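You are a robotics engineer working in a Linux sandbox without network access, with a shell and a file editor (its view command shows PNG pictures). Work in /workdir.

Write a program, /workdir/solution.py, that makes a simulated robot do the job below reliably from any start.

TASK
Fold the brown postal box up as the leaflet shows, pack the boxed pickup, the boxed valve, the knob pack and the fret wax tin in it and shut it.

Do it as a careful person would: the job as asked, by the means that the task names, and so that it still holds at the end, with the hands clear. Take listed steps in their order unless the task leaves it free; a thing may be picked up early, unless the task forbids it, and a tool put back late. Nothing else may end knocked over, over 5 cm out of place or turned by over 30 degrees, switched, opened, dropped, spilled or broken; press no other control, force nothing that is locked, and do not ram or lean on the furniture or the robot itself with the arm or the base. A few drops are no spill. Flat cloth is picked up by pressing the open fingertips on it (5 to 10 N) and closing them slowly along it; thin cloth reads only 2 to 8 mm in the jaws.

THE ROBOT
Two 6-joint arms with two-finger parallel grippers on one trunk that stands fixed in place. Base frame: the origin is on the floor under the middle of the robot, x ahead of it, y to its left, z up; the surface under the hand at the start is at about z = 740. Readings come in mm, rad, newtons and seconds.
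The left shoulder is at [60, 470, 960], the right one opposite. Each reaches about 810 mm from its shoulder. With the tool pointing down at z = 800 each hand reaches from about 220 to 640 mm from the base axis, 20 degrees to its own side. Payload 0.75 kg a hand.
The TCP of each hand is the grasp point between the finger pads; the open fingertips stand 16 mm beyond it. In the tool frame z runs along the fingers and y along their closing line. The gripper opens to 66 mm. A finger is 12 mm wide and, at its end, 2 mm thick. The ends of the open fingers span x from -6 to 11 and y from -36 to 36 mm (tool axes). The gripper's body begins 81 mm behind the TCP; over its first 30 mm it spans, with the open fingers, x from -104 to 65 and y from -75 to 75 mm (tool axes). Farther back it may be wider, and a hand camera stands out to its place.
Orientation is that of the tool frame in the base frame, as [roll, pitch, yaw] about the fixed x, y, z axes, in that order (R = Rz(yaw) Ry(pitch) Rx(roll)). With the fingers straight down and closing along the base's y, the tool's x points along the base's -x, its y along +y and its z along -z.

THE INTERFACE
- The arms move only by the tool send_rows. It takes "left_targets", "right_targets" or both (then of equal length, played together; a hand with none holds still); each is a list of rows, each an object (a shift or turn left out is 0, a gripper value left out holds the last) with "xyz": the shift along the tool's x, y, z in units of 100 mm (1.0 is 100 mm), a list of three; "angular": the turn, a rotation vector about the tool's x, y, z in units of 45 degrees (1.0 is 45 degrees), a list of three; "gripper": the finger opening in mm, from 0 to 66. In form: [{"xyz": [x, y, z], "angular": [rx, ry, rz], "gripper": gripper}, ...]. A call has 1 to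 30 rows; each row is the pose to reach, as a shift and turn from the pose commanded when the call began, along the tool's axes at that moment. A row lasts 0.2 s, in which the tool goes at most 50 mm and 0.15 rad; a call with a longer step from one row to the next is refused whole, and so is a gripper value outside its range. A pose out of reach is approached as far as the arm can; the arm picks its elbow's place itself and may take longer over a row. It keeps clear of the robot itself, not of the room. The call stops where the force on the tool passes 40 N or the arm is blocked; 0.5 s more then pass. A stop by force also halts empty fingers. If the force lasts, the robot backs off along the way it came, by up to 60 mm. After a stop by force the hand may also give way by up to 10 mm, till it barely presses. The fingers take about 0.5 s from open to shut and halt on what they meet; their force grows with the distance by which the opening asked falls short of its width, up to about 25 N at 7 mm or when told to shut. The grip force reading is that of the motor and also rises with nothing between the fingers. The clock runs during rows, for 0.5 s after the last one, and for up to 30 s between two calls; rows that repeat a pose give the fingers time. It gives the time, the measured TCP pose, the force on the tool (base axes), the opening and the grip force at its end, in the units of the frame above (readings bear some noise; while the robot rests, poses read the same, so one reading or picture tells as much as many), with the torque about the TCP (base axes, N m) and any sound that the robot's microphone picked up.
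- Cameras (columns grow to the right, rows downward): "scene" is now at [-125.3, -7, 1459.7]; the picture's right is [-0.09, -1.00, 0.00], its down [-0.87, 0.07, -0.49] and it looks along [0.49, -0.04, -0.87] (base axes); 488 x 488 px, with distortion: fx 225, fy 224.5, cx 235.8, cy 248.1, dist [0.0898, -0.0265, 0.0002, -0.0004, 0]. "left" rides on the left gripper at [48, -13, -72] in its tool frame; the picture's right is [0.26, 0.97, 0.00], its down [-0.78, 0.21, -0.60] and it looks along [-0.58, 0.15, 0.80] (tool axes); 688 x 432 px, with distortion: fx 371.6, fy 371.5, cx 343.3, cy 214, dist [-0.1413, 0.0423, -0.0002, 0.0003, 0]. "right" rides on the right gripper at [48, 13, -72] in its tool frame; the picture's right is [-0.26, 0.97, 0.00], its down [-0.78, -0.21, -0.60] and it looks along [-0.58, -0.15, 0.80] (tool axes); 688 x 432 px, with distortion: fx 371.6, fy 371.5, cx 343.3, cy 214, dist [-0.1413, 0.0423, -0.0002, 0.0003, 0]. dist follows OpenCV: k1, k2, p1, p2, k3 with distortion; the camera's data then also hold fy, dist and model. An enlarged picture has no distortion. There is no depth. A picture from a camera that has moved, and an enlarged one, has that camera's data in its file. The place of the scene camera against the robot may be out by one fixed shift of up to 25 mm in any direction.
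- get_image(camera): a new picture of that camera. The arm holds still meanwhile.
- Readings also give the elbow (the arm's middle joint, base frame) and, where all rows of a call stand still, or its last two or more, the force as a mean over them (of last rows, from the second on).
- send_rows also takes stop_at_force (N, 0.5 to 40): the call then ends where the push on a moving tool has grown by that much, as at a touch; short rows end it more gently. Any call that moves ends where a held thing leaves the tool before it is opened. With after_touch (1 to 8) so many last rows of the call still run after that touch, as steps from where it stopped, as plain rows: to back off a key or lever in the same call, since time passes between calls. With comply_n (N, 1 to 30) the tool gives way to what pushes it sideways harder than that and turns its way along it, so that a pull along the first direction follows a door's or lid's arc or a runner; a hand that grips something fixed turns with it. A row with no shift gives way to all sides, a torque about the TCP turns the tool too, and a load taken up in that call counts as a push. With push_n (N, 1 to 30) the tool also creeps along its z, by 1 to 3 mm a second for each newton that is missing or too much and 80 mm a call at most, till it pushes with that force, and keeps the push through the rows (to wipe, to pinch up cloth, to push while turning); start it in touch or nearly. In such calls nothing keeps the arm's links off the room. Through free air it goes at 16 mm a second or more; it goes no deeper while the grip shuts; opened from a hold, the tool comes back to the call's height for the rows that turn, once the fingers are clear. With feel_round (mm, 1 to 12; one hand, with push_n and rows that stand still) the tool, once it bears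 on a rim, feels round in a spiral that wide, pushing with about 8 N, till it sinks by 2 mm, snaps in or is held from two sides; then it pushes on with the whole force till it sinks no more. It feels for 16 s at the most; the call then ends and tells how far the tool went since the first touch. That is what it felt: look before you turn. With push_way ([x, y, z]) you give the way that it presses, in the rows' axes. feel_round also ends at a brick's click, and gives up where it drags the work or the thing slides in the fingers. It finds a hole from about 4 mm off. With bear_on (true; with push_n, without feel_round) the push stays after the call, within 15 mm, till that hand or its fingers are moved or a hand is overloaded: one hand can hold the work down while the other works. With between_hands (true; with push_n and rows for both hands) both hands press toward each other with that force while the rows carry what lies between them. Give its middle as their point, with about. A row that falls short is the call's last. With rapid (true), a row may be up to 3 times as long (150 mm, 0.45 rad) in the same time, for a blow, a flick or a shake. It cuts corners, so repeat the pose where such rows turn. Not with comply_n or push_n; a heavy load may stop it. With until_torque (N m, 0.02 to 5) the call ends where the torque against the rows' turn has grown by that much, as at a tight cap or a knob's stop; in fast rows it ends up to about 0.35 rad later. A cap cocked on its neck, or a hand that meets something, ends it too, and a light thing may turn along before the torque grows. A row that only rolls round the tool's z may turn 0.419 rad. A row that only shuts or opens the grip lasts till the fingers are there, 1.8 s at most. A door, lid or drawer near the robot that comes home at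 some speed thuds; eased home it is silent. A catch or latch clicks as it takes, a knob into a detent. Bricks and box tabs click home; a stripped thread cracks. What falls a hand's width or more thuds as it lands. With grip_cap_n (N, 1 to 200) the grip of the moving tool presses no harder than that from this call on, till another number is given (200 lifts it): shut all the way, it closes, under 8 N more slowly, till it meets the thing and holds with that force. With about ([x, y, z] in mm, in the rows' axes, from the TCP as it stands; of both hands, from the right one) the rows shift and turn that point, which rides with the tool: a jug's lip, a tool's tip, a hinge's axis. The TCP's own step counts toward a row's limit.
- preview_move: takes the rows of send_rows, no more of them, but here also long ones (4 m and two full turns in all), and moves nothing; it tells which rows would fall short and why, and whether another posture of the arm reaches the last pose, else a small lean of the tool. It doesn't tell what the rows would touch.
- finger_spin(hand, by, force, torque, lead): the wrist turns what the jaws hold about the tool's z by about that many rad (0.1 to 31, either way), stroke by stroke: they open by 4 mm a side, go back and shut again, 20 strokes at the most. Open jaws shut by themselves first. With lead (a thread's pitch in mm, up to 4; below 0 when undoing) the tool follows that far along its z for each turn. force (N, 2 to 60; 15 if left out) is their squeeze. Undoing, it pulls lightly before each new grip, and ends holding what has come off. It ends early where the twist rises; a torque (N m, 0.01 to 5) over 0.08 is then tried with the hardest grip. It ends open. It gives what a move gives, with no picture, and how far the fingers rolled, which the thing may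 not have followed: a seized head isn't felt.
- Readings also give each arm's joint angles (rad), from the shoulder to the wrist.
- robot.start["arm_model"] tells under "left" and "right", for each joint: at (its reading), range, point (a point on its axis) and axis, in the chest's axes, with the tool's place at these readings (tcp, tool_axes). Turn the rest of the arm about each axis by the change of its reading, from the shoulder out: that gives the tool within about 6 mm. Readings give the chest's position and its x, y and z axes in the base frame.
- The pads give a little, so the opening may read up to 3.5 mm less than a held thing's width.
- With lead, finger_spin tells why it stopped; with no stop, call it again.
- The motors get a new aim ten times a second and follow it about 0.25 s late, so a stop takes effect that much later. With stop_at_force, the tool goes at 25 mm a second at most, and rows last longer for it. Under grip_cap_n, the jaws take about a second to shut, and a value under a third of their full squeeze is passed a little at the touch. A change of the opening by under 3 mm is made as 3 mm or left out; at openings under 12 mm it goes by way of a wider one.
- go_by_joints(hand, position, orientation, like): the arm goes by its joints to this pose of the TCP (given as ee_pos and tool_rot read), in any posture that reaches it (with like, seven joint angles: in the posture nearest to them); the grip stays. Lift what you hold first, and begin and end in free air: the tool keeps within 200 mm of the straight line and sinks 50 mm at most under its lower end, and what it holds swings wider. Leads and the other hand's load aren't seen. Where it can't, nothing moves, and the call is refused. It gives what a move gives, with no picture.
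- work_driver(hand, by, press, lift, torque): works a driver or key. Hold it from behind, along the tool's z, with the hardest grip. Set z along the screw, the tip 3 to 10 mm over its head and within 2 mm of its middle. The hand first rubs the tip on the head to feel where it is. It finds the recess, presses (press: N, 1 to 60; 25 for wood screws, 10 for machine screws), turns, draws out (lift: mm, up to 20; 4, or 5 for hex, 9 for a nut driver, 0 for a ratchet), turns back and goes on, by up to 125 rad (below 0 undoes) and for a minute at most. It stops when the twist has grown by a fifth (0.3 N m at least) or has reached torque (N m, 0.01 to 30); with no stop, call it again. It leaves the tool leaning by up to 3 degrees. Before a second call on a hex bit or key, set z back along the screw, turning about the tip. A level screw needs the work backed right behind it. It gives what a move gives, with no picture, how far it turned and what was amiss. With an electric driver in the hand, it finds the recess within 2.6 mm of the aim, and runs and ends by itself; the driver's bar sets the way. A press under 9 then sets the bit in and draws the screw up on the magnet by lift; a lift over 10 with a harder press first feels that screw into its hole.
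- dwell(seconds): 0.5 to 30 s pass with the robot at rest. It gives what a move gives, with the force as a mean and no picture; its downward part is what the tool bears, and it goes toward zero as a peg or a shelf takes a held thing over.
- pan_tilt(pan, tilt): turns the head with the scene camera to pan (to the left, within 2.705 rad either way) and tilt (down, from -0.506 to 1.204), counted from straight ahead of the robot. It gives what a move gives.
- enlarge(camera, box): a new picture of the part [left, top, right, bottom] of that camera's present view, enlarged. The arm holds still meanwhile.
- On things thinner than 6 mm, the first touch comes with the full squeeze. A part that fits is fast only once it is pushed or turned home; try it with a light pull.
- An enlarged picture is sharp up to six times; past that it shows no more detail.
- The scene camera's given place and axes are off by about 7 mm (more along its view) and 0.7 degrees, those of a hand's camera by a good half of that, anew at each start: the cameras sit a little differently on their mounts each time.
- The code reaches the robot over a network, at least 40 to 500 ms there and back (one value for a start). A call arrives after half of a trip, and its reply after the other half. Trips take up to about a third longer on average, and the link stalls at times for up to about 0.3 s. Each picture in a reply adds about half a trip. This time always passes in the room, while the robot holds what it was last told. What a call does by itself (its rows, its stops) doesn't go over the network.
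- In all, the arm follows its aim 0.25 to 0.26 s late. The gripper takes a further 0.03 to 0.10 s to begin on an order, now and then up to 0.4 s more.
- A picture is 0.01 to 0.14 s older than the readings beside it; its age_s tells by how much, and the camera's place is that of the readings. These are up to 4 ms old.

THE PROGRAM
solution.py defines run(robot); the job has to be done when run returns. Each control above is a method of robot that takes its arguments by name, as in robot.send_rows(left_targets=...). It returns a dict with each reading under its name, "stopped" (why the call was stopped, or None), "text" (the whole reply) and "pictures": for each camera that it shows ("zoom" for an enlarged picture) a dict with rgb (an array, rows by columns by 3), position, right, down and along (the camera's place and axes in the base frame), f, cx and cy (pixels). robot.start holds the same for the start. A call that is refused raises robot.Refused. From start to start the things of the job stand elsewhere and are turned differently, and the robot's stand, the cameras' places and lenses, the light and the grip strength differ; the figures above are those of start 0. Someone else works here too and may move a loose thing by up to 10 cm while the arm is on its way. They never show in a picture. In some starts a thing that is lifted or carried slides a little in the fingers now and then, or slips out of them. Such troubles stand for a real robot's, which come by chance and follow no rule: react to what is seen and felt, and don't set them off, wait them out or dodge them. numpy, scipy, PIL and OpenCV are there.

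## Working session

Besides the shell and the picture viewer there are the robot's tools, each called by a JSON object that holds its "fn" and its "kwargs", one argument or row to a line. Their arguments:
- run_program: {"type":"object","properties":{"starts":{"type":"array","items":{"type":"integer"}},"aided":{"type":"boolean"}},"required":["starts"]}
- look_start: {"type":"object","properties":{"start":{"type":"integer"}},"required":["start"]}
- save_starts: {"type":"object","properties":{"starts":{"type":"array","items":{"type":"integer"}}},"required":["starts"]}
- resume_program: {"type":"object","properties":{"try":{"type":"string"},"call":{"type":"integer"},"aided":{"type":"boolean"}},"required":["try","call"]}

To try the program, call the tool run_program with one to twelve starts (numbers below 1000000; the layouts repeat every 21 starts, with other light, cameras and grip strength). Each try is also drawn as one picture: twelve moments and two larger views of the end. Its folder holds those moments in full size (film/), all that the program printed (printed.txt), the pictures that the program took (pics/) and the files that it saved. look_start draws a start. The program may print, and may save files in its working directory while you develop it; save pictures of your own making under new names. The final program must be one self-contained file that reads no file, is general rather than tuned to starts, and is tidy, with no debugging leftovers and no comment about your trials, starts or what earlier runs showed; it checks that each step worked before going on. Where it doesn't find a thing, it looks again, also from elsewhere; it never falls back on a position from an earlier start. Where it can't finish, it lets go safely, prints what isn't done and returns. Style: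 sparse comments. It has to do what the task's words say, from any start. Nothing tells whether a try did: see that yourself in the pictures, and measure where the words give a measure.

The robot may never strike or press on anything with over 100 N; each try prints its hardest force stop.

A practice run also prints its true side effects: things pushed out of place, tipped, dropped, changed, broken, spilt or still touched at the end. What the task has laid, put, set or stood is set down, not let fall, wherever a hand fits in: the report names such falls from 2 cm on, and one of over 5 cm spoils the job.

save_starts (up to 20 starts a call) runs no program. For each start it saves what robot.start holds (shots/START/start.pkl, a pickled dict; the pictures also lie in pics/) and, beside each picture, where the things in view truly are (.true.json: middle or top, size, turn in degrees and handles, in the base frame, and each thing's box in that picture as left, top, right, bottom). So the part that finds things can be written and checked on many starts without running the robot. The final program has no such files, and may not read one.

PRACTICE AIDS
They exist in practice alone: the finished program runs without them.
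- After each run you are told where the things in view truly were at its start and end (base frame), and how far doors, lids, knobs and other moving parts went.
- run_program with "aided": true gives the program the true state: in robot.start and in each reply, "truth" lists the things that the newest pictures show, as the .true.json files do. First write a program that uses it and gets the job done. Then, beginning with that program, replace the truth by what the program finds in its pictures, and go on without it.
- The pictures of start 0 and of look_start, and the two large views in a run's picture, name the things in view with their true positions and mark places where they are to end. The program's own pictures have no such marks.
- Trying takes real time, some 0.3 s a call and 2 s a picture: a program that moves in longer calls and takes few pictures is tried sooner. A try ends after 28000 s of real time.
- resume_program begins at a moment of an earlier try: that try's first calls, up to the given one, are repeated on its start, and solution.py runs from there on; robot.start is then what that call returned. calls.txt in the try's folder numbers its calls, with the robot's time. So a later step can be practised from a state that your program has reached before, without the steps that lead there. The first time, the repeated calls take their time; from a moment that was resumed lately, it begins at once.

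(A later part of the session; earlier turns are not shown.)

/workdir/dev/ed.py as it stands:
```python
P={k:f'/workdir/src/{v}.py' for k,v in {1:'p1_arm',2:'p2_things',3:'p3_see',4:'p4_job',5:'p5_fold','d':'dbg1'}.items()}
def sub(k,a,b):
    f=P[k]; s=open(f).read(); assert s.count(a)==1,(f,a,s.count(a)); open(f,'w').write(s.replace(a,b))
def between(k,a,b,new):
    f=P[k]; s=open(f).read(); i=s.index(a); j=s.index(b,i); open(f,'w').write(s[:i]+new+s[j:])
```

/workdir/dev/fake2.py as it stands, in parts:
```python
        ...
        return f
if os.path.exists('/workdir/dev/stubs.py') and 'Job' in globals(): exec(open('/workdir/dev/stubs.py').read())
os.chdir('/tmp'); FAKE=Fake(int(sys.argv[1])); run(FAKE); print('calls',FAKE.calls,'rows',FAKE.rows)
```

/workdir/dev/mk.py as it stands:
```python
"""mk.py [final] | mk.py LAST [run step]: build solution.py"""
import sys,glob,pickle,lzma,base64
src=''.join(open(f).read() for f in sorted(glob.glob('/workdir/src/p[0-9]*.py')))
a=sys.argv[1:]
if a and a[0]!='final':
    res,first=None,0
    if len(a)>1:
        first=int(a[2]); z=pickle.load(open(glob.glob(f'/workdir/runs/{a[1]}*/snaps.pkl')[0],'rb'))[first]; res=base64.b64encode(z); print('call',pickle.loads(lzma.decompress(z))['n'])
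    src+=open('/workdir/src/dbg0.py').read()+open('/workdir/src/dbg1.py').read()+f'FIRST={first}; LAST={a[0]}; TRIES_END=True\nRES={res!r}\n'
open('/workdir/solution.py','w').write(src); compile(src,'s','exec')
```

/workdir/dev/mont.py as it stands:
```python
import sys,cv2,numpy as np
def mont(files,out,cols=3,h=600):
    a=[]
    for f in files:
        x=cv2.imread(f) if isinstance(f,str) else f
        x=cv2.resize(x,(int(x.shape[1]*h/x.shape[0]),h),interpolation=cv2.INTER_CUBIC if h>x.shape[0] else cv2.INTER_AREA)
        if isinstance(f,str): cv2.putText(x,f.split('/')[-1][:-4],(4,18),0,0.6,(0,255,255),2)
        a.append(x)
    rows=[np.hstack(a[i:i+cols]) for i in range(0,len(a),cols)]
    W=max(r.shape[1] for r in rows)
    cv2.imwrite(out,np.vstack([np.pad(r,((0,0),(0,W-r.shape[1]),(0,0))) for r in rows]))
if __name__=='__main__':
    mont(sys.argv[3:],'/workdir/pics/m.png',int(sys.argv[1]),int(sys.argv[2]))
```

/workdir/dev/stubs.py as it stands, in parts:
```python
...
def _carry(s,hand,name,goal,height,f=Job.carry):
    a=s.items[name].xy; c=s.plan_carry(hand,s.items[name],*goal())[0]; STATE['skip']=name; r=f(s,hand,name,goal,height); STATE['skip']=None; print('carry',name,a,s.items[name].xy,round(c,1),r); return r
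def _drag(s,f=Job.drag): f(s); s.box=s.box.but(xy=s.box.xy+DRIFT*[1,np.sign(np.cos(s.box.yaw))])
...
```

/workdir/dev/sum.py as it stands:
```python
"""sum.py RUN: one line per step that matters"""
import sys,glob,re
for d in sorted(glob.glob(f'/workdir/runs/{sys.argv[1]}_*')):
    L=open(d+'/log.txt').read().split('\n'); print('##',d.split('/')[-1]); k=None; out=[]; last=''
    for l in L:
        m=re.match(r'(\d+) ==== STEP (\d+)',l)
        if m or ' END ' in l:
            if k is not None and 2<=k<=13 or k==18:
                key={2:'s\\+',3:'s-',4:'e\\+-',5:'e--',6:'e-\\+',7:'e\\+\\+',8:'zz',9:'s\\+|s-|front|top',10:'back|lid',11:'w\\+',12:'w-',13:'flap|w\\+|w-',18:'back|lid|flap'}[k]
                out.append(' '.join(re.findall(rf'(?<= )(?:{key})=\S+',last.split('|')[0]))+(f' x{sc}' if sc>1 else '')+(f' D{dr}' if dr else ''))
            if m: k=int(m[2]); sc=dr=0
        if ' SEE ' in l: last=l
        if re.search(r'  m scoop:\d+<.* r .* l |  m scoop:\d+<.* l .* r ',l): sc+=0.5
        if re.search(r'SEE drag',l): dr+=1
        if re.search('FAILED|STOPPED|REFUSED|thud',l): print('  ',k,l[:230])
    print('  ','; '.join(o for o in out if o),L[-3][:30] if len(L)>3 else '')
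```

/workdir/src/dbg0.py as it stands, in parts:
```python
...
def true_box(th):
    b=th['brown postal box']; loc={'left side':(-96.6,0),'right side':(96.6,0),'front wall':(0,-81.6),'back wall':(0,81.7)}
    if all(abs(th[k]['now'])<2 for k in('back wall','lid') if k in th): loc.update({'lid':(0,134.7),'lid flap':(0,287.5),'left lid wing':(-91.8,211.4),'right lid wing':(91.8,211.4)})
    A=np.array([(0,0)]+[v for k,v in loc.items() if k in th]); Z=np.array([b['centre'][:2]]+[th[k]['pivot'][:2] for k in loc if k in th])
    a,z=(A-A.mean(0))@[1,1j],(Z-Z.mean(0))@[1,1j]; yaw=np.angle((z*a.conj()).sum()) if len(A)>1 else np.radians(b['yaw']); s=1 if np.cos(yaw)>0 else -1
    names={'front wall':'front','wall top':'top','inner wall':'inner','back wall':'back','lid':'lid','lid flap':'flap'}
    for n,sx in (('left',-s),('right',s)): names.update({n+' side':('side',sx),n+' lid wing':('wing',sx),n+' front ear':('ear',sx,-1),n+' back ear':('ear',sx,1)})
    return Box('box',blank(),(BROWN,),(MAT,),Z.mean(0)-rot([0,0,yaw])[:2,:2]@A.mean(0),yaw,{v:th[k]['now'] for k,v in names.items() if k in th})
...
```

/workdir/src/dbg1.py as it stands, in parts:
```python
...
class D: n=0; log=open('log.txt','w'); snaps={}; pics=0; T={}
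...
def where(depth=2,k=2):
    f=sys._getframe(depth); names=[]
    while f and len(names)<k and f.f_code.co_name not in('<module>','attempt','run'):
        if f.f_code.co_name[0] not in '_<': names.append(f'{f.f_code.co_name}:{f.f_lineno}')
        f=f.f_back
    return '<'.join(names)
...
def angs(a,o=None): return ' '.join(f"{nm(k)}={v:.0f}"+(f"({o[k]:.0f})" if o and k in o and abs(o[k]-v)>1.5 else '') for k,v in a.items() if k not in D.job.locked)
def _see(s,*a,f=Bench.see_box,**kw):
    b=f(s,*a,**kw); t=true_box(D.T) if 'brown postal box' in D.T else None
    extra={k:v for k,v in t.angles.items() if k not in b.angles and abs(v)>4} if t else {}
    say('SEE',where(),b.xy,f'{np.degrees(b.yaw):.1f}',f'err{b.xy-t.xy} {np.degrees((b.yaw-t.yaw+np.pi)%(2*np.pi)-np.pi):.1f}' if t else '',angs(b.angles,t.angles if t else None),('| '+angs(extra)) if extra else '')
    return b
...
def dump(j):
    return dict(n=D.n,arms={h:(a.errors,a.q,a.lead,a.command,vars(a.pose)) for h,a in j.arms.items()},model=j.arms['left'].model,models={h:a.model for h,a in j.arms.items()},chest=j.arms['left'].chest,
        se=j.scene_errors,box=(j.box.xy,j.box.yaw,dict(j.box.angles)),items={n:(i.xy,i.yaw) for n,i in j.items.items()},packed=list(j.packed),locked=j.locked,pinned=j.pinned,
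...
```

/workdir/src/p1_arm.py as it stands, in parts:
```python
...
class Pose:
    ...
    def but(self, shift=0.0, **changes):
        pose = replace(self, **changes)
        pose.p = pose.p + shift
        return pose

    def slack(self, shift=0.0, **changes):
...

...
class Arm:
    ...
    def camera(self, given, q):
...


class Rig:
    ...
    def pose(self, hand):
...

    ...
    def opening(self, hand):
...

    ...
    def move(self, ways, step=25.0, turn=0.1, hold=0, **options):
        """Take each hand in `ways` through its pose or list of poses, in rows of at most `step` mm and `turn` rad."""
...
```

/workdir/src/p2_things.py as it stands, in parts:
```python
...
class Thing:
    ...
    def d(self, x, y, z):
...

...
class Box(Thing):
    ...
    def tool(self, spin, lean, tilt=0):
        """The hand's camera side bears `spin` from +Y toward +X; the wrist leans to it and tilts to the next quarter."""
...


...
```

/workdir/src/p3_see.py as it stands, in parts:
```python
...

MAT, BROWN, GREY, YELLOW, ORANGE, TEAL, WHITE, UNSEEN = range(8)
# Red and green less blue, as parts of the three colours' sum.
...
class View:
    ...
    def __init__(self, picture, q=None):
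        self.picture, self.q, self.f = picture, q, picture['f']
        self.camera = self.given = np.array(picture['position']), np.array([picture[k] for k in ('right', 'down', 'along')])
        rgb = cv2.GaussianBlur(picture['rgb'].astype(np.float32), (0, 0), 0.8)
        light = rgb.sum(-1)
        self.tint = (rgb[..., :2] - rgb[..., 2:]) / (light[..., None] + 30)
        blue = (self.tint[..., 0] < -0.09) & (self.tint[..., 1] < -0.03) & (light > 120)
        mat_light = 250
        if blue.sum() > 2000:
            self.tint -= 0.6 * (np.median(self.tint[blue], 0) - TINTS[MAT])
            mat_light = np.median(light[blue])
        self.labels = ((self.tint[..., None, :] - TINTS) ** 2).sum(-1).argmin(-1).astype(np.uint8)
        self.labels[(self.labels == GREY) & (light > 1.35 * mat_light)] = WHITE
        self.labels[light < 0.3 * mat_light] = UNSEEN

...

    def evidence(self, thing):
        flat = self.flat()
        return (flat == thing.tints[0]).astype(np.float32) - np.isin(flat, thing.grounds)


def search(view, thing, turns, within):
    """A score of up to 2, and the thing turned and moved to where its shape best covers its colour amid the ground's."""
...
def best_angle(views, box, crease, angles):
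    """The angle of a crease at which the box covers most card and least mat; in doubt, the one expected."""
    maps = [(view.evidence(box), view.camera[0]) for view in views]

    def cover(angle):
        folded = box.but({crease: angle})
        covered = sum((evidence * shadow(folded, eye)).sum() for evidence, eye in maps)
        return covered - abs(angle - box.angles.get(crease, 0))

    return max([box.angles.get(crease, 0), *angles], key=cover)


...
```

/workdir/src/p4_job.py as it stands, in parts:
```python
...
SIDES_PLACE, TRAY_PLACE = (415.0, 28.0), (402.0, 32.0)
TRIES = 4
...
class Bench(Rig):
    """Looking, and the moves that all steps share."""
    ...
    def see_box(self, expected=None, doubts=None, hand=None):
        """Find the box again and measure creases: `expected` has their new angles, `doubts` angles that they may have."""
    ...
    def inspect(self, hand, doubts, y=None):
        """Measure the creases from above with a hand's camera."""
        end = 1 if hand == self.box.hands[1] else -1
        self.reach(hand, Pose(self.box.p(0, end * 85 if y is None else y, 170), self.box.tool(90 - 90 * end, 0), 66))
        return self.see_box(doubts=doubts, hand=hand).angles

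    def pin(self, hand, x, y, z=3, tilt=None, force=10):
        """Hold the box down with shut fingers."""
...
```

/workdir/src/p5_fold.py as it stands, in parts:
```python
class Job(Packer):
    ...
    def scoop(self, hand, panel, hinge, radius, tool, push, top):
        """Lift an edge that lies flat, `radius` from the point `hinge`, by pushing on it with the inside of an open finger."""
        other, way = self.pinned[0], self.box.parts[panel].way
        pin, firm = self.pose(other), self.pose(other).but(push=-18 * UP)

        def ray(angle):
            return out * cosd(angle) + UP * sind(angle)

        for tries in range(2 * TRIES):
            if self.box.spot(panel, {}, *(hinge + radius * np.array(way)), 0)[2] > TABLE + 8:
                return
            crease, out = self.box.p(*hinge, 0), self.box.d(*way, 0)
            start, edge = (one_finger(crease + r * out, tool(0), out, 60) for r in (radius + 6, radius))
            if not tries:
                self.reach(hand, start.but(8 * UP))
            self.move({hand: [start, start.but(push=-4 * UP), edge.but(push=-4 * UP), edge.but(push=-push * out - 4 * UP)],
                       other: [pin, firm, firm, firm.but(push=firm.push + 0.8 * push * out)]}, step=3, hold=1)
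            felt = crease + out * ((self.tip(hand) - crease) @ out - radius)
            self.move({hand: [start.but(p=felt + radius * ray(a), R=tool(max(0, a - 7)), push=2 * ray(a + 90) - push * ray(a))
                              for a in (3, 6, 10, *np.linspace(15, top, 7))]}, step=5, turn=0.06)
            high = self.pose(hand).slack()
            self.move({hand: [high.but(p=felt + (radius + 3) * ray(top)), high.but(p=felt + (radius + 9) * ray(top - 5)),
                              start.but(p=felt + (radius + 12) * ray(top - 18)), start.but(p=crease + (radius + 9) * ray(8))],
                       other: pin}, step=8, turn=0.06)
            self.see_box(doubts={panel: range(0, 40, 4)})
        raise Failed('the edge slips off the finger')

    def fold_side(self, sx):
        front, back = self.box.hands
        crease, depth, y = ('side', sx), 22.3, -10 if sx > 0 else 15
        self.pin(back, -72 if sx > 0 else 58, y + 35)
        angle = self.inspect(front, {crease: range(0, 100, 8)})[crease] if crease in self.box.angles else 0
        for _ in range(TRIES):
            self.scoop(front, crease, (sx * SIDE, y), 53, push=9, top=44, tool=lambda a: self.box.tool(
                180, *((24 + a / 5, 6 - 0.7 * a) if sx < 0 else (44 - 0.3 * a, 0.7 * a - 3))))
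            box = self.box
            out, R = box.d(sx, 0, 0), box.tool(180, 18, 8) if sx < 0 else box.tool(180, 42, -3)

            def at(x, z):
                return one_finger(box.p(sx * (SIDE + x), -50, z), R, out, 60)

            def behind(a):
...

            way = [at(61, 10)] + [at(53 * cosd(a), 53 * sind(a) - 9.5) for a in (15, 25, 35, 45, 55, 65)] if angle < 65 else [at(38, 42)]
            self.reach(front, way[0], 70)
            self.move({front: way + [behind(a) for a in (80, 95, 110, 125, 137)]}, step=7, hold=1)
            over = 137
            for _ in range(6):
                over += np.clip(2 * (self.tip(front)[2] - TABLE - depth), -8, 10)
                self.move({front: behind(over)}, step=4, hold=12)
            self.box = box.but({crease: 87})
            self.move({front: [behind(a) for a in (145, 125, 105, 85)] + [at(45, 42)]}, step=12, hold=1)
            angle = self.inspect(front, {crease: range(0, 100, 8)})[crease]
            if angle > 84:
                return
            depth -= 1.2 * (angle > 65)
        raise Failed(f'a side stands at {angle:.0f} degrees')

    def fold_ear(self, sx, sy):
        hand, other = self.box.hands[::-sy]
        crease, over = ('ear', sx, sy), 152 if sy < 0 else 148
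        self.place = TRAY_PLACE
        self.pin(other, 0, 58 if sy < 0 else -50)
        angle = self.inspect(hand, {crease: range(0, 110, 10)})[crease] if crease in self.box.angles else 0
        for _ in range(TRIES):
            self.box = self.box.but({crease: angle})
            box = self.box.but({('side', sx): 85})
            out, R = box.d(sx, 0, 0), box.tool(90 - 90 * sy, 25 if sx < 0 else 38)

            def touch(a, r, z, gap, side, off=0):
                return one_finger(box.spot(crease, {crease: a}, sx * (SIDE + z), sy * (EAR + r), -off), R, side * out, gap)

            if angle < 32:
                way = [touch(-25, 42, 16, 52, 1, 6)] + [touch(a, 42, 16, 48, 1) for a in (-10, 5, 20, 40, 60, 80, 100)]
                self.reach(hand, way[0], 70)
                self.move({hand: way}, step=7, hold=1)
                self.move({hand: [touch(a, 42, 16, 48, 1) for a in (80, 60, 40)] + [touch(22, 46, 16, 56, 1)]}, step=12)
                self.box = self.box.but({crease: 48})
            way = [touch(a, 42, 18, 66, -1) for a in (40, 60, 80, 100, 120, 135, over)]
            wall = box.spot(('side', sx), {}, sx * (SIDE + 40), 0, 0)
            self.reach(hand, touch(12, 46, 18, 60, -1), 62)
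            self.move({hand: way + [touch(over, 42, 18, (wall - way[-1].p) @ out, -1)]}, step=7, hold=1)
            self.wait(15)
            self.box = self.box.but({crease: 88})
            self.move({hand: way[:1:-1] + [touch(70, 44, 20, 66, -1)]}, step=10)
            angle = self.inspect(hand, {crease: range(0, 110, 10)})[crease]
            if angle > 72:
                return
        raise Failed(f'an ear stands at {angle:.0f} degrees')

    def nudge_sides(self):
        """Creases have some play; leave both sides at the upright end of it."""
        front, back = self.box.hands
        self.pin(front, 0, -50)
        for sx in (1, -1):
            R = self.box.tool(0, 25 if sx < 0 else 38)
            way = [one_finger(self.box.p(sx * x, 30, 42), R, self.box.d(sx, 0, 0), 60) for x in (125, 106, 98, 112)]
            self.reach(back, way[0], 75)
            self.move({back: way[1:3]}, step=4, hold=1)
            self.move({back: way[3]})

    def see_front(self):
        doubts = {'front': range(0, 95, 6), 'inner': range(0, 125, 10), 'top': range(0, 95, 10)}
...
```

```bash
cd /workdir/runs; for s in 25 26 33; do echo "## $s"; awk '/==== STEP 3/,/==== STEP 4/' 047_start$s/log.txt | grep -E 'SEE (scoop|inspect)|FAIL' | sed -E 's/<fold_side:[0-9]+//; s/e[+-]+=[^ ]* ?//g' | cut -c1-120| head -14; done; echo; grep -hE 'SEE inspect:[0-9]+<fold_(ear|side)' 047_start{23,22,36}/log.txt | sed -E 's/.*fold_([a-z]+).*err\[[^]]*\] [-0-9.]+/\1/' | cut -c1-100
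```

```text
## 25
141 SEE scoop:1103 [413.3 -30.5] 357.3 err[7.4 2.7] 0.3 s+=88 s-=10 | 
155 SEE inspect:790 [419.1 -29.8] 358.5 err[7.5 3. ] 0.3 s+=88 s-=71(90) | 
169 SEE inspect:790 [419.7 -29.7] 358.5 err[7.7 2.7] 0.3 s+=88 s-=64(92) | 
183 SEE inspect:790 [421.5 -31.2] 359.9 err[7.9 2.7] 0.3 s+=88 s-=63(92) | 
197 SEE inspect:790 [422.  -31.2] 360.1 err[7.6 2.7] 0.3 s+=88 s-=71(92) | 
197 FAILED a side stands at 71 degrees | fold_side:1136
214 SEE inspect:790 [419.2 -30.6] 360.2 err[7.3 2.7] 0.3 s+=88 s-=71(92) | 
228 SEE inspect:790 [419.9 -30.1] 360.2 err[7.6 2.9] 0.4 s+=88 s-=71(92) | 
242 SEE inspect:790 [420.4 -29.7] 360.1 err[7.6 2.9] 0.3 s+=88 s-=64(93) | 
256 SEE inspect:790 [415.3 -27.9] 356.8 err[7.4 2.7] 0.2 s+=88 s-=58(95) | 
270 SEE inspect:790 [417.4 -29. ] 358.1 err[7.6 2.7] 0.2 s+=88 s-=73(95) | 
270 FAILED a side stands at 73 degrees | fold_side:1136
287 SEE inspect:790 [417.3 -27.9] 358.3 err[7.7 2.8] 0.3 s+=88 s-=74(95) | 
301 SEE inspect:790 [418.5 -27.8] 358.2 err[7.7 2.8] 0.3 s+=88 s-=73(95) | 
## 26
165 SEE scoop:1103 [415.2 -30.8] 0.2 err[-0.1 -3.2] -0.4 s+=87 s-=1(16) | 
169 SEE scoop:1103 [415.1 -31.1] 0.3 err[-0.1 -3.2] -0.5 s+=87 s-=0(35) | 
173 SEE scoop:1103 [414.3 -31.6] 0.5 err[-0.1 -3.2] -0.6 s+=87 s-=0(44) | 
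177 SEE scoop:1103 [413.3 -32.3] 0.7 err[-0.1 -3. ] -0.5 s+=87 s-=0(46) | 
181 SEE scoop:1103 [412.4 -32.7] 0.7 err[-0.1 -3. ] -0.4 s+=87 s-=0(48) | 
185 SEE scoop:1103 [412.6 -33.3] 0.8 err[ 0. -3.] -0.4 s+=87 s-=0(49) | 
189 SEE scoop:1103 [413.4 -34.2] 0.9 err[ 0.1 -2.8] -0.5 s+=87 s-=0(50) | 
193 SEE scoop:1103 [411.9 -34.4] 1.1 err[ 0.2 -3.1] -0.5 s+=87 s-=0(51) | 
193 FAILED the edge slips off the finger | fold_side:1112 scoop:1104
210 SEE inspect:790 [414.1 -33.8] 1.4 err[-0.4 -3.2] -0.6 s+=87 s-=0(51) | 
216 SEE scoop:1103 [412.7 -33.9] 1.4 err[ 0.3 -3.1] -0.4 s+=87 s-=0(52) | 
220 SEE scoop:1103 [411.2 -34.3] 1.5 err[-0.1 -2.8] -0.5 s+=87 s-=0(52) | 
224 SEE scoop:1103 [410.8 -34.9] 1.5 err[-0.2 -3.3] -0.6 s+=87 s-=0(52) | 
228 SEE scoop:1103 [410.8 -35.3] 1.6 err[-0.1 -2.9] -0.5 s+=87 s-=0(52) | 
## 33
165 SEE scoop:1103 [414.2 -29.1] -1.8 err[ 2.5 -0.3] 0.2 s+=86 s-=1(15) | 
169 SEE scoop:1103 [414.1 -29.6] -1.6 err[ 2.5 -0.3] 0.2 s+=86 s-=0(34) | 
173 SEE scoop:1103 [413.5 -29.9] -1.4 err[ 2.2 -0.3] 0.2 s+=86 s-=0(43) | 
177 SEE scoop:1103 [412.7 -30.3] -1.3 err[ 2.4 -0.2] 0.0 s+=86 s-=0(47) | 
181 SEE scoop:1103 [412. -31.] -1.2 err[ 2.6 -0.3] 0.2 s+=86 s-=0(49) | 
185 SEE scoop:1103 [412.6 -31.6] -1.1 err[ 2.4 -0.3] 0.2 s+=86 s-=0(50) | 
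189 SEE scoop:1103 [411.1 -31.8] -1.1 err[ 2.7 -0.2] 0.1 s+=86 s-=0(51) | 
193 SEE scoop:1103 [411.1 -32.2] -1.1 err[ 2.6 -0.5] 0.1 s+=86 s-=0(52) | 
193 FAILED the edge slips off the finger | fold_side:1112 scoop:1104
210 SEE inspect:790 [411.9 -31.8] -0.9 err[ 2.5 -0.3] 0.1 s+=86 s-=7(52) | 
216 SEE scoop:1103 [410.4 -32.2] -0.9 err[ 2.8 -0.5] 0.1 s+=86 s-=4(53) | 
220 SEE scoop:1103 [410.2 -33. ] -0.8 err[ 2.6 -0.4] 0.2 s+=86 s-=0(53) | 
224 SEE scoop:1103 [409.3 -33.3] -0.7 err[ 2.4 -0.4] 0.1 s+=86 s-=0(53) | 
228 SEE scoop:1103 [409.1 -33.6] -0.6 err[ 2.9 -0.2] 0.2 s+=86 s-=0(53) | 

side s+=87 | e+-=-12
side s+=87 s-=90 | e--=-22 e-+=-22 e+-=-12 e++=-12
ear s+=87(79) s-=90 e+-=39(91) | e--=-22 e-+=-22 e++=-12
ear s+=87(80) s-=90 e+-=91 | e--=-22 e-+=-22 e++=-12
ear s+=87(80) s-=90(81) e+-=91 e--=89 | e-+=-22 e++=-12
ear s+=87(80) s-=90(80) e+-=91 e--=89 e-+=88 | e++=-12
ear s+=87(80) s-=90(80) e+-=91 e--=89 e-+=88 e++=69(88) 
ear s+=87(80) s-=90(80) e+-=91 e--=89 e-+=88 e++=70(89) 
ear s+=87(81) s-=90(80) e+-=91 e--=89 e-+=88 e++=69(89) 
ear s+=87(80) s-=90(80) e+-=91 e--=89 e-+=88 e++=71(90) 
ear s+=87(80) s-=90(80) e+-=91 e--=89 e-+=88 e++=70(90) 
ear s+=87(81) s-=90(80) e+-=91 e--=89 e-+=88 e++=70(90) 
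ear s+=87(80) s-=90(80) e+-=91 e--=89 e-+=88 e++=70(90) 
ear s+=87(80) s-=90(80) e+-=91 e--=89 e-+=88 e++=71(91) 
ear s+=87(80) s-=90(80) e+-=91 e--=89 e-+=88 e++=71(91) 
ear s+=87(80) s-=90(80) e+-=91 e--=89 e-+=88 e++=70(91) 
ear s+=87(79) s-=90(80) e+-=91 e--=89 e-+=88 e++=73(91) 
side s+=88 | e+-=-13
side s+=88 s-=90 | e--=-22 e-+=-22 e++=-13
ear s+=88(80) s-=90 e+-=89 | e--=-22 e-+=-22 e++=-13
ear s+=88(80) s-=90(80) e+-=89 e--=89 | e-+=-22 e++=-13
ear s+=88(80) s-=90(80) e+-=89 e--=89 e-+=88(87) | e++=-12
ear s+=88(79) s-=90(80) e+-=89 e--=89 e-+=88(87) e++=88(86) 
side s+=87 | e+-=-10 e++=-10
side s+=87 s-=89 | e+-=-10 e++=-10 e--=-17 e-+=-17
ear s+=87(79) s-=89 e+-=90 | e++=-10 e--=-17 e-+=-17
ear s+=87(79) s-=89(81) e+-=90 e--=87(90) | e++=-10 e-+=-17
ear s+=87(79) s-=89(80) e+-=90 e--=87(90) e-+=88 | e++=-10
ear s+=87(79) s-=89(80) e+-=90 e--=87(90) e-+=88 e++=78(88) 
```

```bash
cd /workdir/runs; ls 047_start26/pics | head -5; ls 047_start26/pics | grep -E '^(16[0-9]|20[5-9]|210)_.*png'; ls 047_start25/pics | grep -E '^(15[0-9])_.*png'; ls 047_start23/pics | grep -E '^(2[5-9][0-9])_.*png'; sed -n 1,12p 047_start26/calls.txt; cat 047_start26/pics/$(ls 047_start26/pics | grep json | sed -n 30p) | head -c 600
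```

```text
000_left.json
000_left.png
000_right.json
000_right.png
000_scene.json
162_zoom.png
207_zoom.png
151_zoom.png
152_right.png
158_zoom.png
260_zoom.png
261_right.png
270_zoom.png
271_right.png
284_zoom.png
285_right.png
291_zoom.png
294_zoom.png
297_zoom.png
1 1.1 s pan_tilt
2 2.6 s go_by_joints
3 4.1 s go_by_joints
4 4.1 s get_image
5 4.3 s enlarge
6 4.8 s enlarge
7 9.6 s send_rows
8 9.7 s get_image
9 14.6 s send_rows
10 14.6 s get_image
11 20.1 s send_rows
12 20.2 s get_image
{"position": [-111.1, 0.1, 1473.8], "right": [0.0003, -1.0, 0.0], "down": [-0.7852, -0.0003, -0.6192], "along": [0.6192, 0.0002, -0.7852], "f": 337.3, "cx": 234.6, "cy": 243.5, "age_s": 0.044}
```

```bash
cd /workdir/runs; python3 - <<'EOF'
import re,glob
for f in sorted(glob.glob('04[3-7]*/log.txt')):
    L=open(f).read().split('\n'); out=[]
    for i,l in enumerate(L):
        if re.search(r'  m scoop:(1086|1097)',l):
            g=lambda s: float(re.search(r' g([\d.]+)/60',s)[1])
            name=re.search(r'<(\w+)',l)[1][:6]
            try: t=[x for x in L[i+1:i+4] if 'SEE' in x][0]; t=re.findall(r'(?:s\+|s-|inner|flap)=\S+',t.split('|')[0])[-1]
            except: t='?'
            out.append(f'{name} {g(L[i-1])-g(L[i+1]):.1f}/{g(l)-g(L[i+1]):.1f} {t}')
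    print(f[:11],' | '.join(out[:5]))
EOF
```

```text
043_start24 fold_s 2.1/1.8 s+=17 | fold_s 1.8/2.4 s-=10 | crease 1.5/2.7 inner=9(11)
043_start27 fold_s 2.3/1.5 s+=18 | fold_s 1.5/2.7 s-=11 | crease 1.5/2.3 inner=9(11) | raise_ 1.5/1.9 flap=19(20)
043_start29 fold_s 2.4/2.0 s+=16 | fold_s 1.6/2.4 s-=13 | crease 2.0/2.4 inner=7(11) | raise_ 1.2/0.0 ? | raise_ 0.4/0.4 ?
044_start24 crease 1.5/2.7 inner=17(12)
045_start29 crease 2.0/2.4 inner=14(11) | raise_ 1.6/2.0 flap=30(22)
046_start27 fold_s 1.9/1.9 s+=16 | fold_s 1.9/2.3 s-=11(13)
047_start22 fold_s 2.3/1.8 s+=18 | fold_s 1.7/2.7 s-=10 | crease 1.3/2.7 inner=14(9) | raise_ 1.3/1.8 flap=21
047_start23 fold_s 1.8/1.5 s+=18 | fold_s 1.5/2.0 s-=13 | crease 1.5/2.0 inner=12(7) | raise_ 1.3/1.6 flap=22
047_start25 fold_s 2.7/1.8 s+=17 | fold_s 1.8/2.2 s-=10
047_start26 fold_s 1.8/1.5 s+=17 | fold_s 1.0/2.1 s-=1(16) | fold_s 1.2/0.4 s-=0(35) | fold_s 0.2/0.3 s-=0(44) | fold_s 0.0/0.3 s-=0(46)
047_start33 fold_s 2.0/-0.3 s+=5 | fold_s 1.7/1.7 s+=20 | fold_s 1.4/2.3 s-=1(15) | fold_s 1.4/0.6 s-=0(34) | fold_s 0.3/0.6 s-=0(43)
047_start36 fold_s 2.0/-0.4 s+=5 | fold_s 1.9/1.4 s+=23 | fold_s 1.8/2.3 s-=10 | crease 1.3/2.4 inner=12(8) | raise_ 1.2/1.9 flap=19
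```

```bash
cd /workdir/runs; python3 ../dev/mont.py 3 400 047_start26/pics/162_zoom.png 047_start26/pics/207_zoom.png 047_start26/pics/208_right.png 047_start25/pics/151_zoom.png 047_start25/pics/152_right.png 047_start23/pics/261_right.png 2>&1 | tail -1; ls 047_start26/pics | grep -E '^20[0-9]_.*png'
```

```text
AttributeError: 'NoneType' object has no attribute 'shape'
202_zoom.png
207_zoom.png
```

```bash
cd /workdir/runs; ls 047_start26/pics | grep -E '^(19|20|21)[0-9]_.*png'; ls 047_start26/pics | wc -l; ls 047_start26/pics | grep -E 'right.png|left.png' | tail -8;  sed -n 205,211p 047_start26/calls.txt
```

```text
191_zoom.png
198_zoom.png
202_zoom.png
207_zoom.png
211_zoom.png
216_zoom.png
220
059_right.png
062_right.png
064_right.png
075_left.png
179_right.png
248_right.png
304_right.png
379_right.png
205 406.1 s send_rows
206 406.2 s enlarge
207 410.6 s send_rows
208 411.3 s send_rows
209 411.4 s enlarge
210 411.5 s get_image
211 414.4 s send_rows
```

```bash
cd /workdir/runs; python3 ../dev/mont.py 3 380 047_start26/pics/162_zoom.png 047_start26/pics/248_right.png 047_start26/pics/179_right.png 047_start25/pics/151_zoom.png 047_start25/pics/152_right.png 047_start23/pics/261_right.png 2>&1 | tail -1
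```

```text
(no output)
```

View /workdir/pics/m.png

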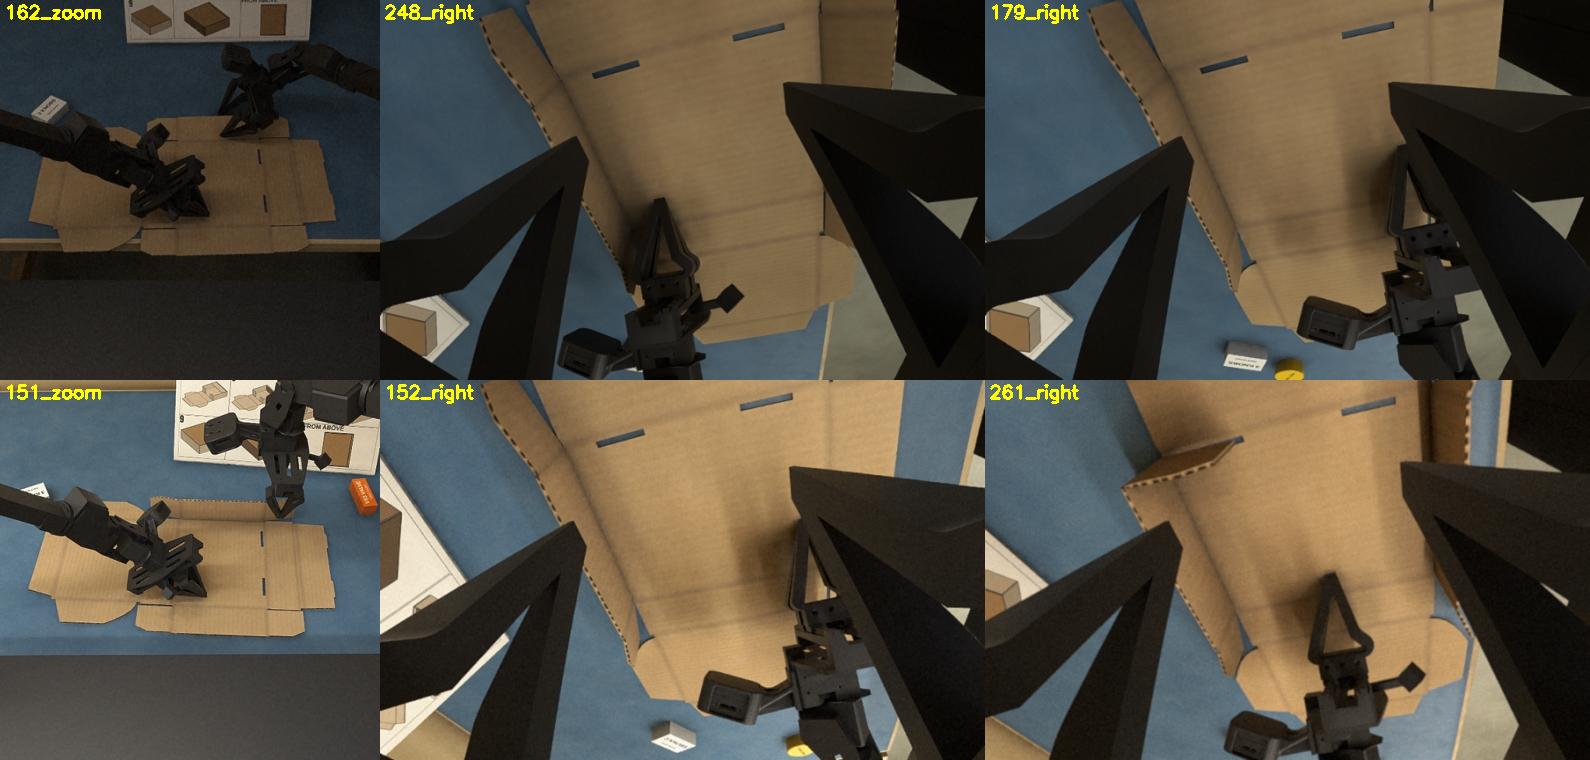

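```bash
cd /workdir/dev; python3 - <<'EOF'
from ed import *
sub(3,'MAT, BROWN, GREY, YELLOW, ORANGE, TEAL, WHITE, UNSEEN = range(8)','MAT, BROWN, GREY, YELLOW, ORANGE, TEAL, WHITE, DARK, UNSEEN = range(9)')
sub(3,'self.labels[light < 0.3 * mat_light] = UNSEEN','self.labels[light < 0.3 * mat_light] = DARK')
sub(3,'''    def evidence(self, thing):
        flat = self.flat()
        return (flat == thing.tints[0]).astype(np.float32) - np.isin(flat, thing.grounds)
''','''    def evidence(self, thing, doubtful=0.0):
        """A map with 1 for the thing's colour, -1 for the ground's and `doubtful` for what may hide either."""
        worth = np.full(UNSEEN + 1, doubtful, np.float32)
        worth[list(thing.grounds)], worth[thing.tints[0]], worth[UNSEEN] = -1, 1, 0
        return worth[self.flat()]
''')
sub(3,'maps = [(view.evidence(box), view.camera[0]) for view in views]','maps = [(view.evidence(box, -0.3), view.camera[0]) for view in views]')
sub(4,'self.box.tool(90 - 90 * end, 0), 66))','self.box.tool(90 - 90 * end, 0), 0))')
sub(5,'''            high = self.pose(hand).slack()
''','''            high, loaded = self.pose(hand).slack(), self.opening(hand)
''')
sub(5,'''            self.see_box(doubts={panel: range(0, 40, 4)})
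        raise''','''            angle = self.see_box(doubts={panel: range(0, 60, 4)}).angles[panel]
            if loaded > self.opening(hand) + 0.9:
                self.box = self.box.but({panel: max(angle, 14)})
        raise''')
sub(5,'''        crease, depth, y = ('side', sx), 22.3, -10 if sx > 0 else 15
        self.pin(back, -72 if sx > 0 else 58, y + 35)
        angle = self.inspect(front, {crease: range(0, 100, 8)})[crease] if crease in self.box.angles else 0
''','''        crease, (depth, y) = ('side', sx), (21.3, -10) if sx > 0 else (22.3, 15)
        doubts = {crease: range(0, 100, 8), **{('ear', sx, sy): range(-45, 1, 5) for sy in (-1, 1)}}
        self.pin(back, -72 if sx > 0 else 58, y + 35)
        angle = self.inspect(front, doubts)[crease] if crease in self.box.angles else 0
''')
sub(5,'''            self.box = box.but({crease: 87})
            self.move({front: [behind(a) for a in (145, 125, 105, 85)] + [at(45, 42)]}, step=12, hold=1)
            angle = self.inspect(front, {crease: range(0, 100, 8)})[crease]
''','''            self.box = box.but({crease: 87, **{('ear', sx, sy): -17 for sy in (-1, 1)}})
            self.move({front: [behind(a) for a in (145, 125, 105, 85)] + [at(45, 42)]}, step=12, hold=1)
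            angle = self.inspect(front, doubts)[crease]
''')
sub(5,'''        angle = self.inspect(hand, {crease: range(0, 110, 10)})[crease] if crease in self.box.angles else 0
        for _ in range(TRIES):
            self.box = self.box.but({crease: angle})
''','''        angle = self.inspect(hand, doubts)[crease] if self.box.angles[crease] > 0 else 0
        for _ in range(TRIES):
''')
sub(5,'''        self.place = TRAY_PLACE
''','''        doubts = {('side', sx): range(72, 92, 4), crease: range(-30, 100, 10)}
        self.place = TRAY_PLACE
''')
sub(5,'''            self.box = self.box.but({crease: 88})
''','''            self.box = self.box.but({('side', sx): 80, crease: 88})
''')
sub(5,'''            angle = self.inspect(hand, {crease: range(0, 110, 10)})[crease]
            if angle > 72:
                return
''','''            angle = self.inspect(hand, doubts)[crease]
            if angle > 62:
                self.box = self.box.but({crease: 88})
                return
''')
sub(5,'''            self.move({back: way[3]})
''','''            self.move({back: way[3]})
            self.box = self.box.but({('side', sx): 88})
''')
sub('d','''def _see(s,*a,f=Bench.see_box,**kw):
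    b=f(s,*a,**kw); t=true_box(D.T) if 'brown postal box' in D.T else None
''','''_fit=fit
def fit(views,*a,**k): D.views=views; return _fit(views,*a,**k)
def _see(s,expected=None,doubts=None,hand=None,f=Bench.see_box):
    b0=s.box.but(expected); b=f(s,expected,doubts,hand); t=true_box(D.T) if 'brown postal box' in D.T else None
    if doubts and t:
        st=lambda b:(b.xy,b.yaw,dict(b.angles))
        pickle.dump(dict(where=where(2,3),before=st(b0),after=st(b),true=st(t),doubts=doubts,locked=s.locked,
            views=[(cv2.imencode('.png',v.picture['rgb'])[1],{k:x for k,x in v.picture.items() if k!='rgb'},v.camera) for v in D.views]),open(f'see_{D.n:03d}.pkl','wb'))
''')
EOF
python3 mk.py final; python3 fake2.py 26 2>&1 | sed 's/ [lr].fing-[^ ]*//g' | grep -v '|$' | cut -c1-170 | tail -22; python3 mk.py 9
```

```text
carry boxed pickup [ 383. -380.] [463. -18.] 1.3 None
carry boxed pickup [463. -18.] [463. -18.] 1.5 None
carry boxed pickup [463. -18.] [463. -18.] 1.5 None
carry boxed pickup [463. -18.] [463. -18.] 1.5 None
pack the boxed pickup: the boxed pickup is not in the box
carry boxed pickup [463. -18.] [463. -18.] 1.5 None
carry boxed pickup [463. -18.] [463. -18.] 1.5 None
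carry boxed pickup [463. -18.] [463. -18.] 1.5 None
carry boxed pickup [463. -18.] [463. -18.] 1.5 None
pack the boxed pickup: the boxed pickup is not in the box
carry boxed pickup [463. -18.] [463. -18.] 1.5 None
carry boxed pickup [463. -18.] [463. -18.] 1.5 None
carry boxed pickup [463. -18.] [463. -18.] 1.5 None
carry boxed pickup [463. -18.] [463. -18.] 1.5 None
pack the boxed pickup: the boxed pickup is not in the box
carry boxed pickup [463. -18.] [463. -18.] 1.5 None
carry boxed pickup [463. -18.] [463. -18.] 1.5 None
carry boxed pickup [463. -18.] [463. -18.] 1.5 None
carry boxed pickup [463. -18.] [463. -18.] 1.5 None
pack the boxed pickup: the boxed pickup is not in the box
Not done: pack the boxed pickup, pack the boxed valve, pack the knob pack, pack the fret wax tin, shut the lid
calls 466 rows 3786
```

```bash
cd /workdir/dev; python3 - <<'EOF'
s=open('stubs.py').read()
s=s.replace("STATE['skip']=None; print('carry'","STATE['skip']=None; s.items[name]=s.items[name].but(yaw=np.arctan2(*s.pose(hand).R[1::-1,0])) if np.any(a!=s.items[name].xy) else s.items[name]; print('carry'")
open('stubs.py','w').write(s)
EOF
python3 mk.py final; python3 fake2.py 26 2>&1 | sed 's/ [lr].fing-[^ ]*//g' | grep -v '|$' | cut -c1-170 | tail -12; python3 mk.py 18 047_start25 2;  python3 mk.py 18 047_start26 2; python3 mk.py 18 047_start33 2
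```

```text
   fold_wing:1332 | l.rail-flap:4
   fold_wing:1335 | l.rail-flap:5
   fold_flap:1354 | l.rail-lid:-1 l.rail-flap:-1 l.d405-lid:-1 l.d405-w+:-1 l.cam-lid:-1 l.d405-flap:-1 l.body-flap:5 l.cam-flap:-1
carry boxed pickup [ 383. -380.] [463. -18.] 1.3 None
carry boxed valve [ 557. -446.] [419.  -8.] 1.9 None
carry knob pack [572. 322.] [371.   7.] 0.9 None
carry fret wax tin [525. 382.] [372. -55.] 1.2 None
   shut:1391 | l.rail-flap:-1
   shut:1396 | HANDS
   shut:1396 | HANDS
The box is folded, packed and shut.
calls 317 rows 2750
call 73
call 73
call 73
```

```bash
cd /workdir/dev; python3 sum.py 047 | cut -c1-260 | grep -v 'FAILED \(a side\|the edge\|an ear\)'; cd ../runs; for s in 22 23 36; do echo "# $s"; awk '/==== STEP 14/,/==== STEP 18/' 047_start$s/log.txt | grep -E 'STEP|FIND|lower:10(0[0-9])' | sed -E 's/<[a-z_]+:[0-9]+//; s/F\[.*//' | cut -c1-130 | grep -v 'm lower.* 100\.\]'; done | head -70
```

```text
## 047_start22
   s+=88 D3; s-=90; e+-=89 D2; e--=89; e-+=88(87); e++=88(86); s+=90 s-=90 front=89 top=86(79); back=41 lid=4; w+=87; w-=87; flap=79 w+=87 w-=87; back=88 lid=90 494 END t=1219
## 047_start23
   s+=87 D4; s-=90; e+-=91 D2; e--=89; e-+=88; e++=73(91); s+=90 s-=90 front=89 top=87(80); back=41 lid=4; w+=87; w-=87; flap=80 w+=87 w-=87; back=87 lid=90 630 END t=1739
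## 047_start25
   s+=88 D3; s-=73(95) 418 END t=965
## 047_start26
   s+=87 D7; s-=-0(52) x32.0 D2 368 END t=779
## 047_start33
   s+=86 x2.0 D3; s-=0(54) x32.0 D4 368 END t=798
## 047_start36
   s+=87 x2.0 D2; s-=89; e+-=90 D2; e--=87(90); e-+=88; e++=78(88); s+=90 s-=90 front=89 top=85(79); back=42 lid=4; w+=87; w-=87; flap=78 w+=87 w-=87; back=87 lid=90 495 END t=1096
# 22
369 ==== STEP 14 pack the boxed pickup t=933 cpu=29
374 FIND find_anywhere:913 boxed pickup [ 281.4 -342.8] 104 true [ 280. -342.  752.] 104
378 FIND aim_at:947 boxed pickup [ 281.7 -343.9] 104 true [ 280. -342.  752.] 104
387   m lower:1000 r [48. 10. 11.] e[ 1.1 -1.7  0.5] g35.3/0 
392 FIND find_anywhere:913 boxed pickup [459.8 -20.7] 90 true [453. -21. 755.] 91
393 ==== STEP 15 pack the boxed valve t=984 cpu=31
394 FIND find_anywhere:913 boxed valve [ 334.9 -441.1] 162 true [ 332. -440.  753.] 163
398 FIND aim_at:947 boxed valve [ 334.1 -440.9] 163 true [ 332. -440.  753.] 163
407   m lower:1000 r [ 4. 20. 11.] e[-0.6 -1.6  0.7] g26.9/0 
413 FIND find_anywhere:913 boxed valve [414.6 -12.3] 92 true [409. -12. 756.] 91
414 ==== STEP 16 pack the knob pack t=1024 cpu=33
415 FIND find_anywhere:913 knob pack [368.3 440.3] 0 true [366. 441. 751.] 0
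419 FIND aim_at:947 knob pack [368.4 440.1] 180 true [366. 441. 751.] 0
429   m lower:1000 l [-44.  35.  11.] e[-0.5 -0.1  1. ] g40.2/0 
435 FIND find_anywhere:913 knob pack [370.8   3.2] 86 true [362.   2. 754.] 90
436 ==== STEP 17 pack the fret wax tin t=1067 cpu=35
437 FIND find_anywhere:913 fret wax tin [550.8 320.9] 0 true [546. 321. 750.] 72
441 FIND aim_at:947 fret wax tin [549.3 319.5] 0 true [546. 321. 750.] 72
450   m lower:1000 l [-43. -27.  11.] e[-0.8  0.8 -0.4] g45.8/0 
455 FIND find_anywhere:913 fret wax tin [369.  -57.2] 0 true [362. -56. 753.] 13
456 ==== STEP 18 shut the lid t=1105 cpu=38
# 23
504 ==== STEP 14 pack the boxed pickup t=1427 cpu=40
509 FIND find_anywhere:913 boxed pickup [ 319.1 -348.1] 45 true [ 309. -349.  752.] 45
513 FIND aim_at:947 boxed pickup [ 318.5 -348.9] 45 true [ 309. -349.  752.] 45
523   m lower:1000 r [48. 10. 11.] e[-1.2  0.1  0.9] g35.1/0 
528 FIND find_anywhere:913 boxed pickup [459. -21.] 91 true [446. -23. 755.] 91
529 ==== STEP 15 pack the boxed valve t=1484 cpu=42
530 FIND find_anywhere:913 boxed valve [ 540.1 -336.5] 142 true [ 529. -338.  753.] 143
534 FIND aim_at:947 boxed valve [ 538.6 -337.1] 143 true [ 529. -338.  753.] 143
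543   m lower:1000 r [ 4. 20. 11.] e[-2.3 -0.6 -2.3] g26.8/0 
549 FIND find_anywhere:913 boxed valve [414.3 -15.5] 91 true [402. -15. 756.] 91
550 ==== STEP 16 pack the knob pack t=1528 cpu=44
551 FIND find_anywhere:913 knob pack [408.2 443.1] 120 true [400. 444. 751.] 120
555 FIND aim_at:947 knob pack [406.1 444.6] 120 true [400. 444. 751.] 120
565   m lower:1000 l [-44.  35.  11.] e[ 0.6 -0.1  3.9] g40.0/0 
571 FIND find_anywhere:913 knob pack [377.   2.] 91 true [356.   0. 754.] 90
572 ==== STEP 17 pack the fret wax tin t=1577 cpu=45
573 FIND find_anywhere:913 fret wax tin [583.7 306.4] 0 true [574. 305. 750.] 102
577 FIND aim_at:947 fret wax tin [582.2 306.9] 0 true [574. 305. 750.] 102
586   m lower:1000 l [-43. -27.  11.] e[-1.4  1.6 -1.1] g45.8/0 
591 FIND find_anywhere:913 fret wax tin [368.4 -56.9] 0 true [354. -57. 753.] 13
592 ==== STEP 18 shut the lid t=1618 cpu=49
# 36
369 ==== STEP 14 pack the boxed pickup t=844 cpu=29
374 FIND find_anywhere:913 boxed pickup [ 544.7 -385.9] 45 true [ 542. -387.  752.] 44
378 FIND aim_at:947 boxed pickup [ 542.6 -388.6] 44 true [ 542. -387.  752.] 44
387   m lower:1000 r [-48.  10.  11.] e[-1.9 -1.2  2.1] g35.2/0 
392 FIND find_anywhere:913 boxed pickup [363.4  23. ] 90 true [359.  23. 755.] 91
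393 ==== STEP 15 pack the boxed valve t=888 cpu=31
394 FIND find_anywhere:913 boxed valve [ 374.7 -442.5] 179 true [ 372. -443.  753.] 0
398 FIND aim_at:947 boxed valve [ 374.  -443.2] 0 true [ 372. -443.  753.] 0
408   m lower:1000 r [-4. 10. 11.] e[-2.2  0.2  0.8] g26.8/0 
414 FIND find_anywhere:913 boxed valve [417.7  23.8] 91 true [402.  24. 756.] 91
415 ==== STEP 16 pack the knob pack t=923 cpu=33
416 FIND find_anywhere:913 knob pack [676.5 284.8] 172 true [672. 283. 751.] 171
420 FIND aim_at:947 knob pack [674.7 282.8] 171 true [672. 283. 751.] 171
429   m lower:1000 l [ 44. -22.  11.] e[ 0.5 -1.1 -3.5] g40.1/0 
434 FIND find_anywhere:913 knob pack [458.9  53.8] 94 true [452.  54. 754.] 91
435 ==== STEP 17 pack the fret wax tin t=954 cpu=35
436 FIND find_anywhere:913 fret wax tin [346.5 379.5] 0 true [341. 379. 750.] 9
440 FIND aim_at:947 fret wax tin [344.2 378.3] 0 true [341. 379. 750.] 9
450   m lower:1000 l [43. 42. 11.] e[ 2.5 -0.6  0. ] g46.2/0 
456 FIND find_anywhere:913 fret wax tin [461.6 -10.4] 0 true [453.  -9. 753.] 133
457 ==== STEP 18 shut the lid t=991 cpu=37
```

```bash
cd /workdir/dev; python3 mk.py 18
```

```text
(no output)
```

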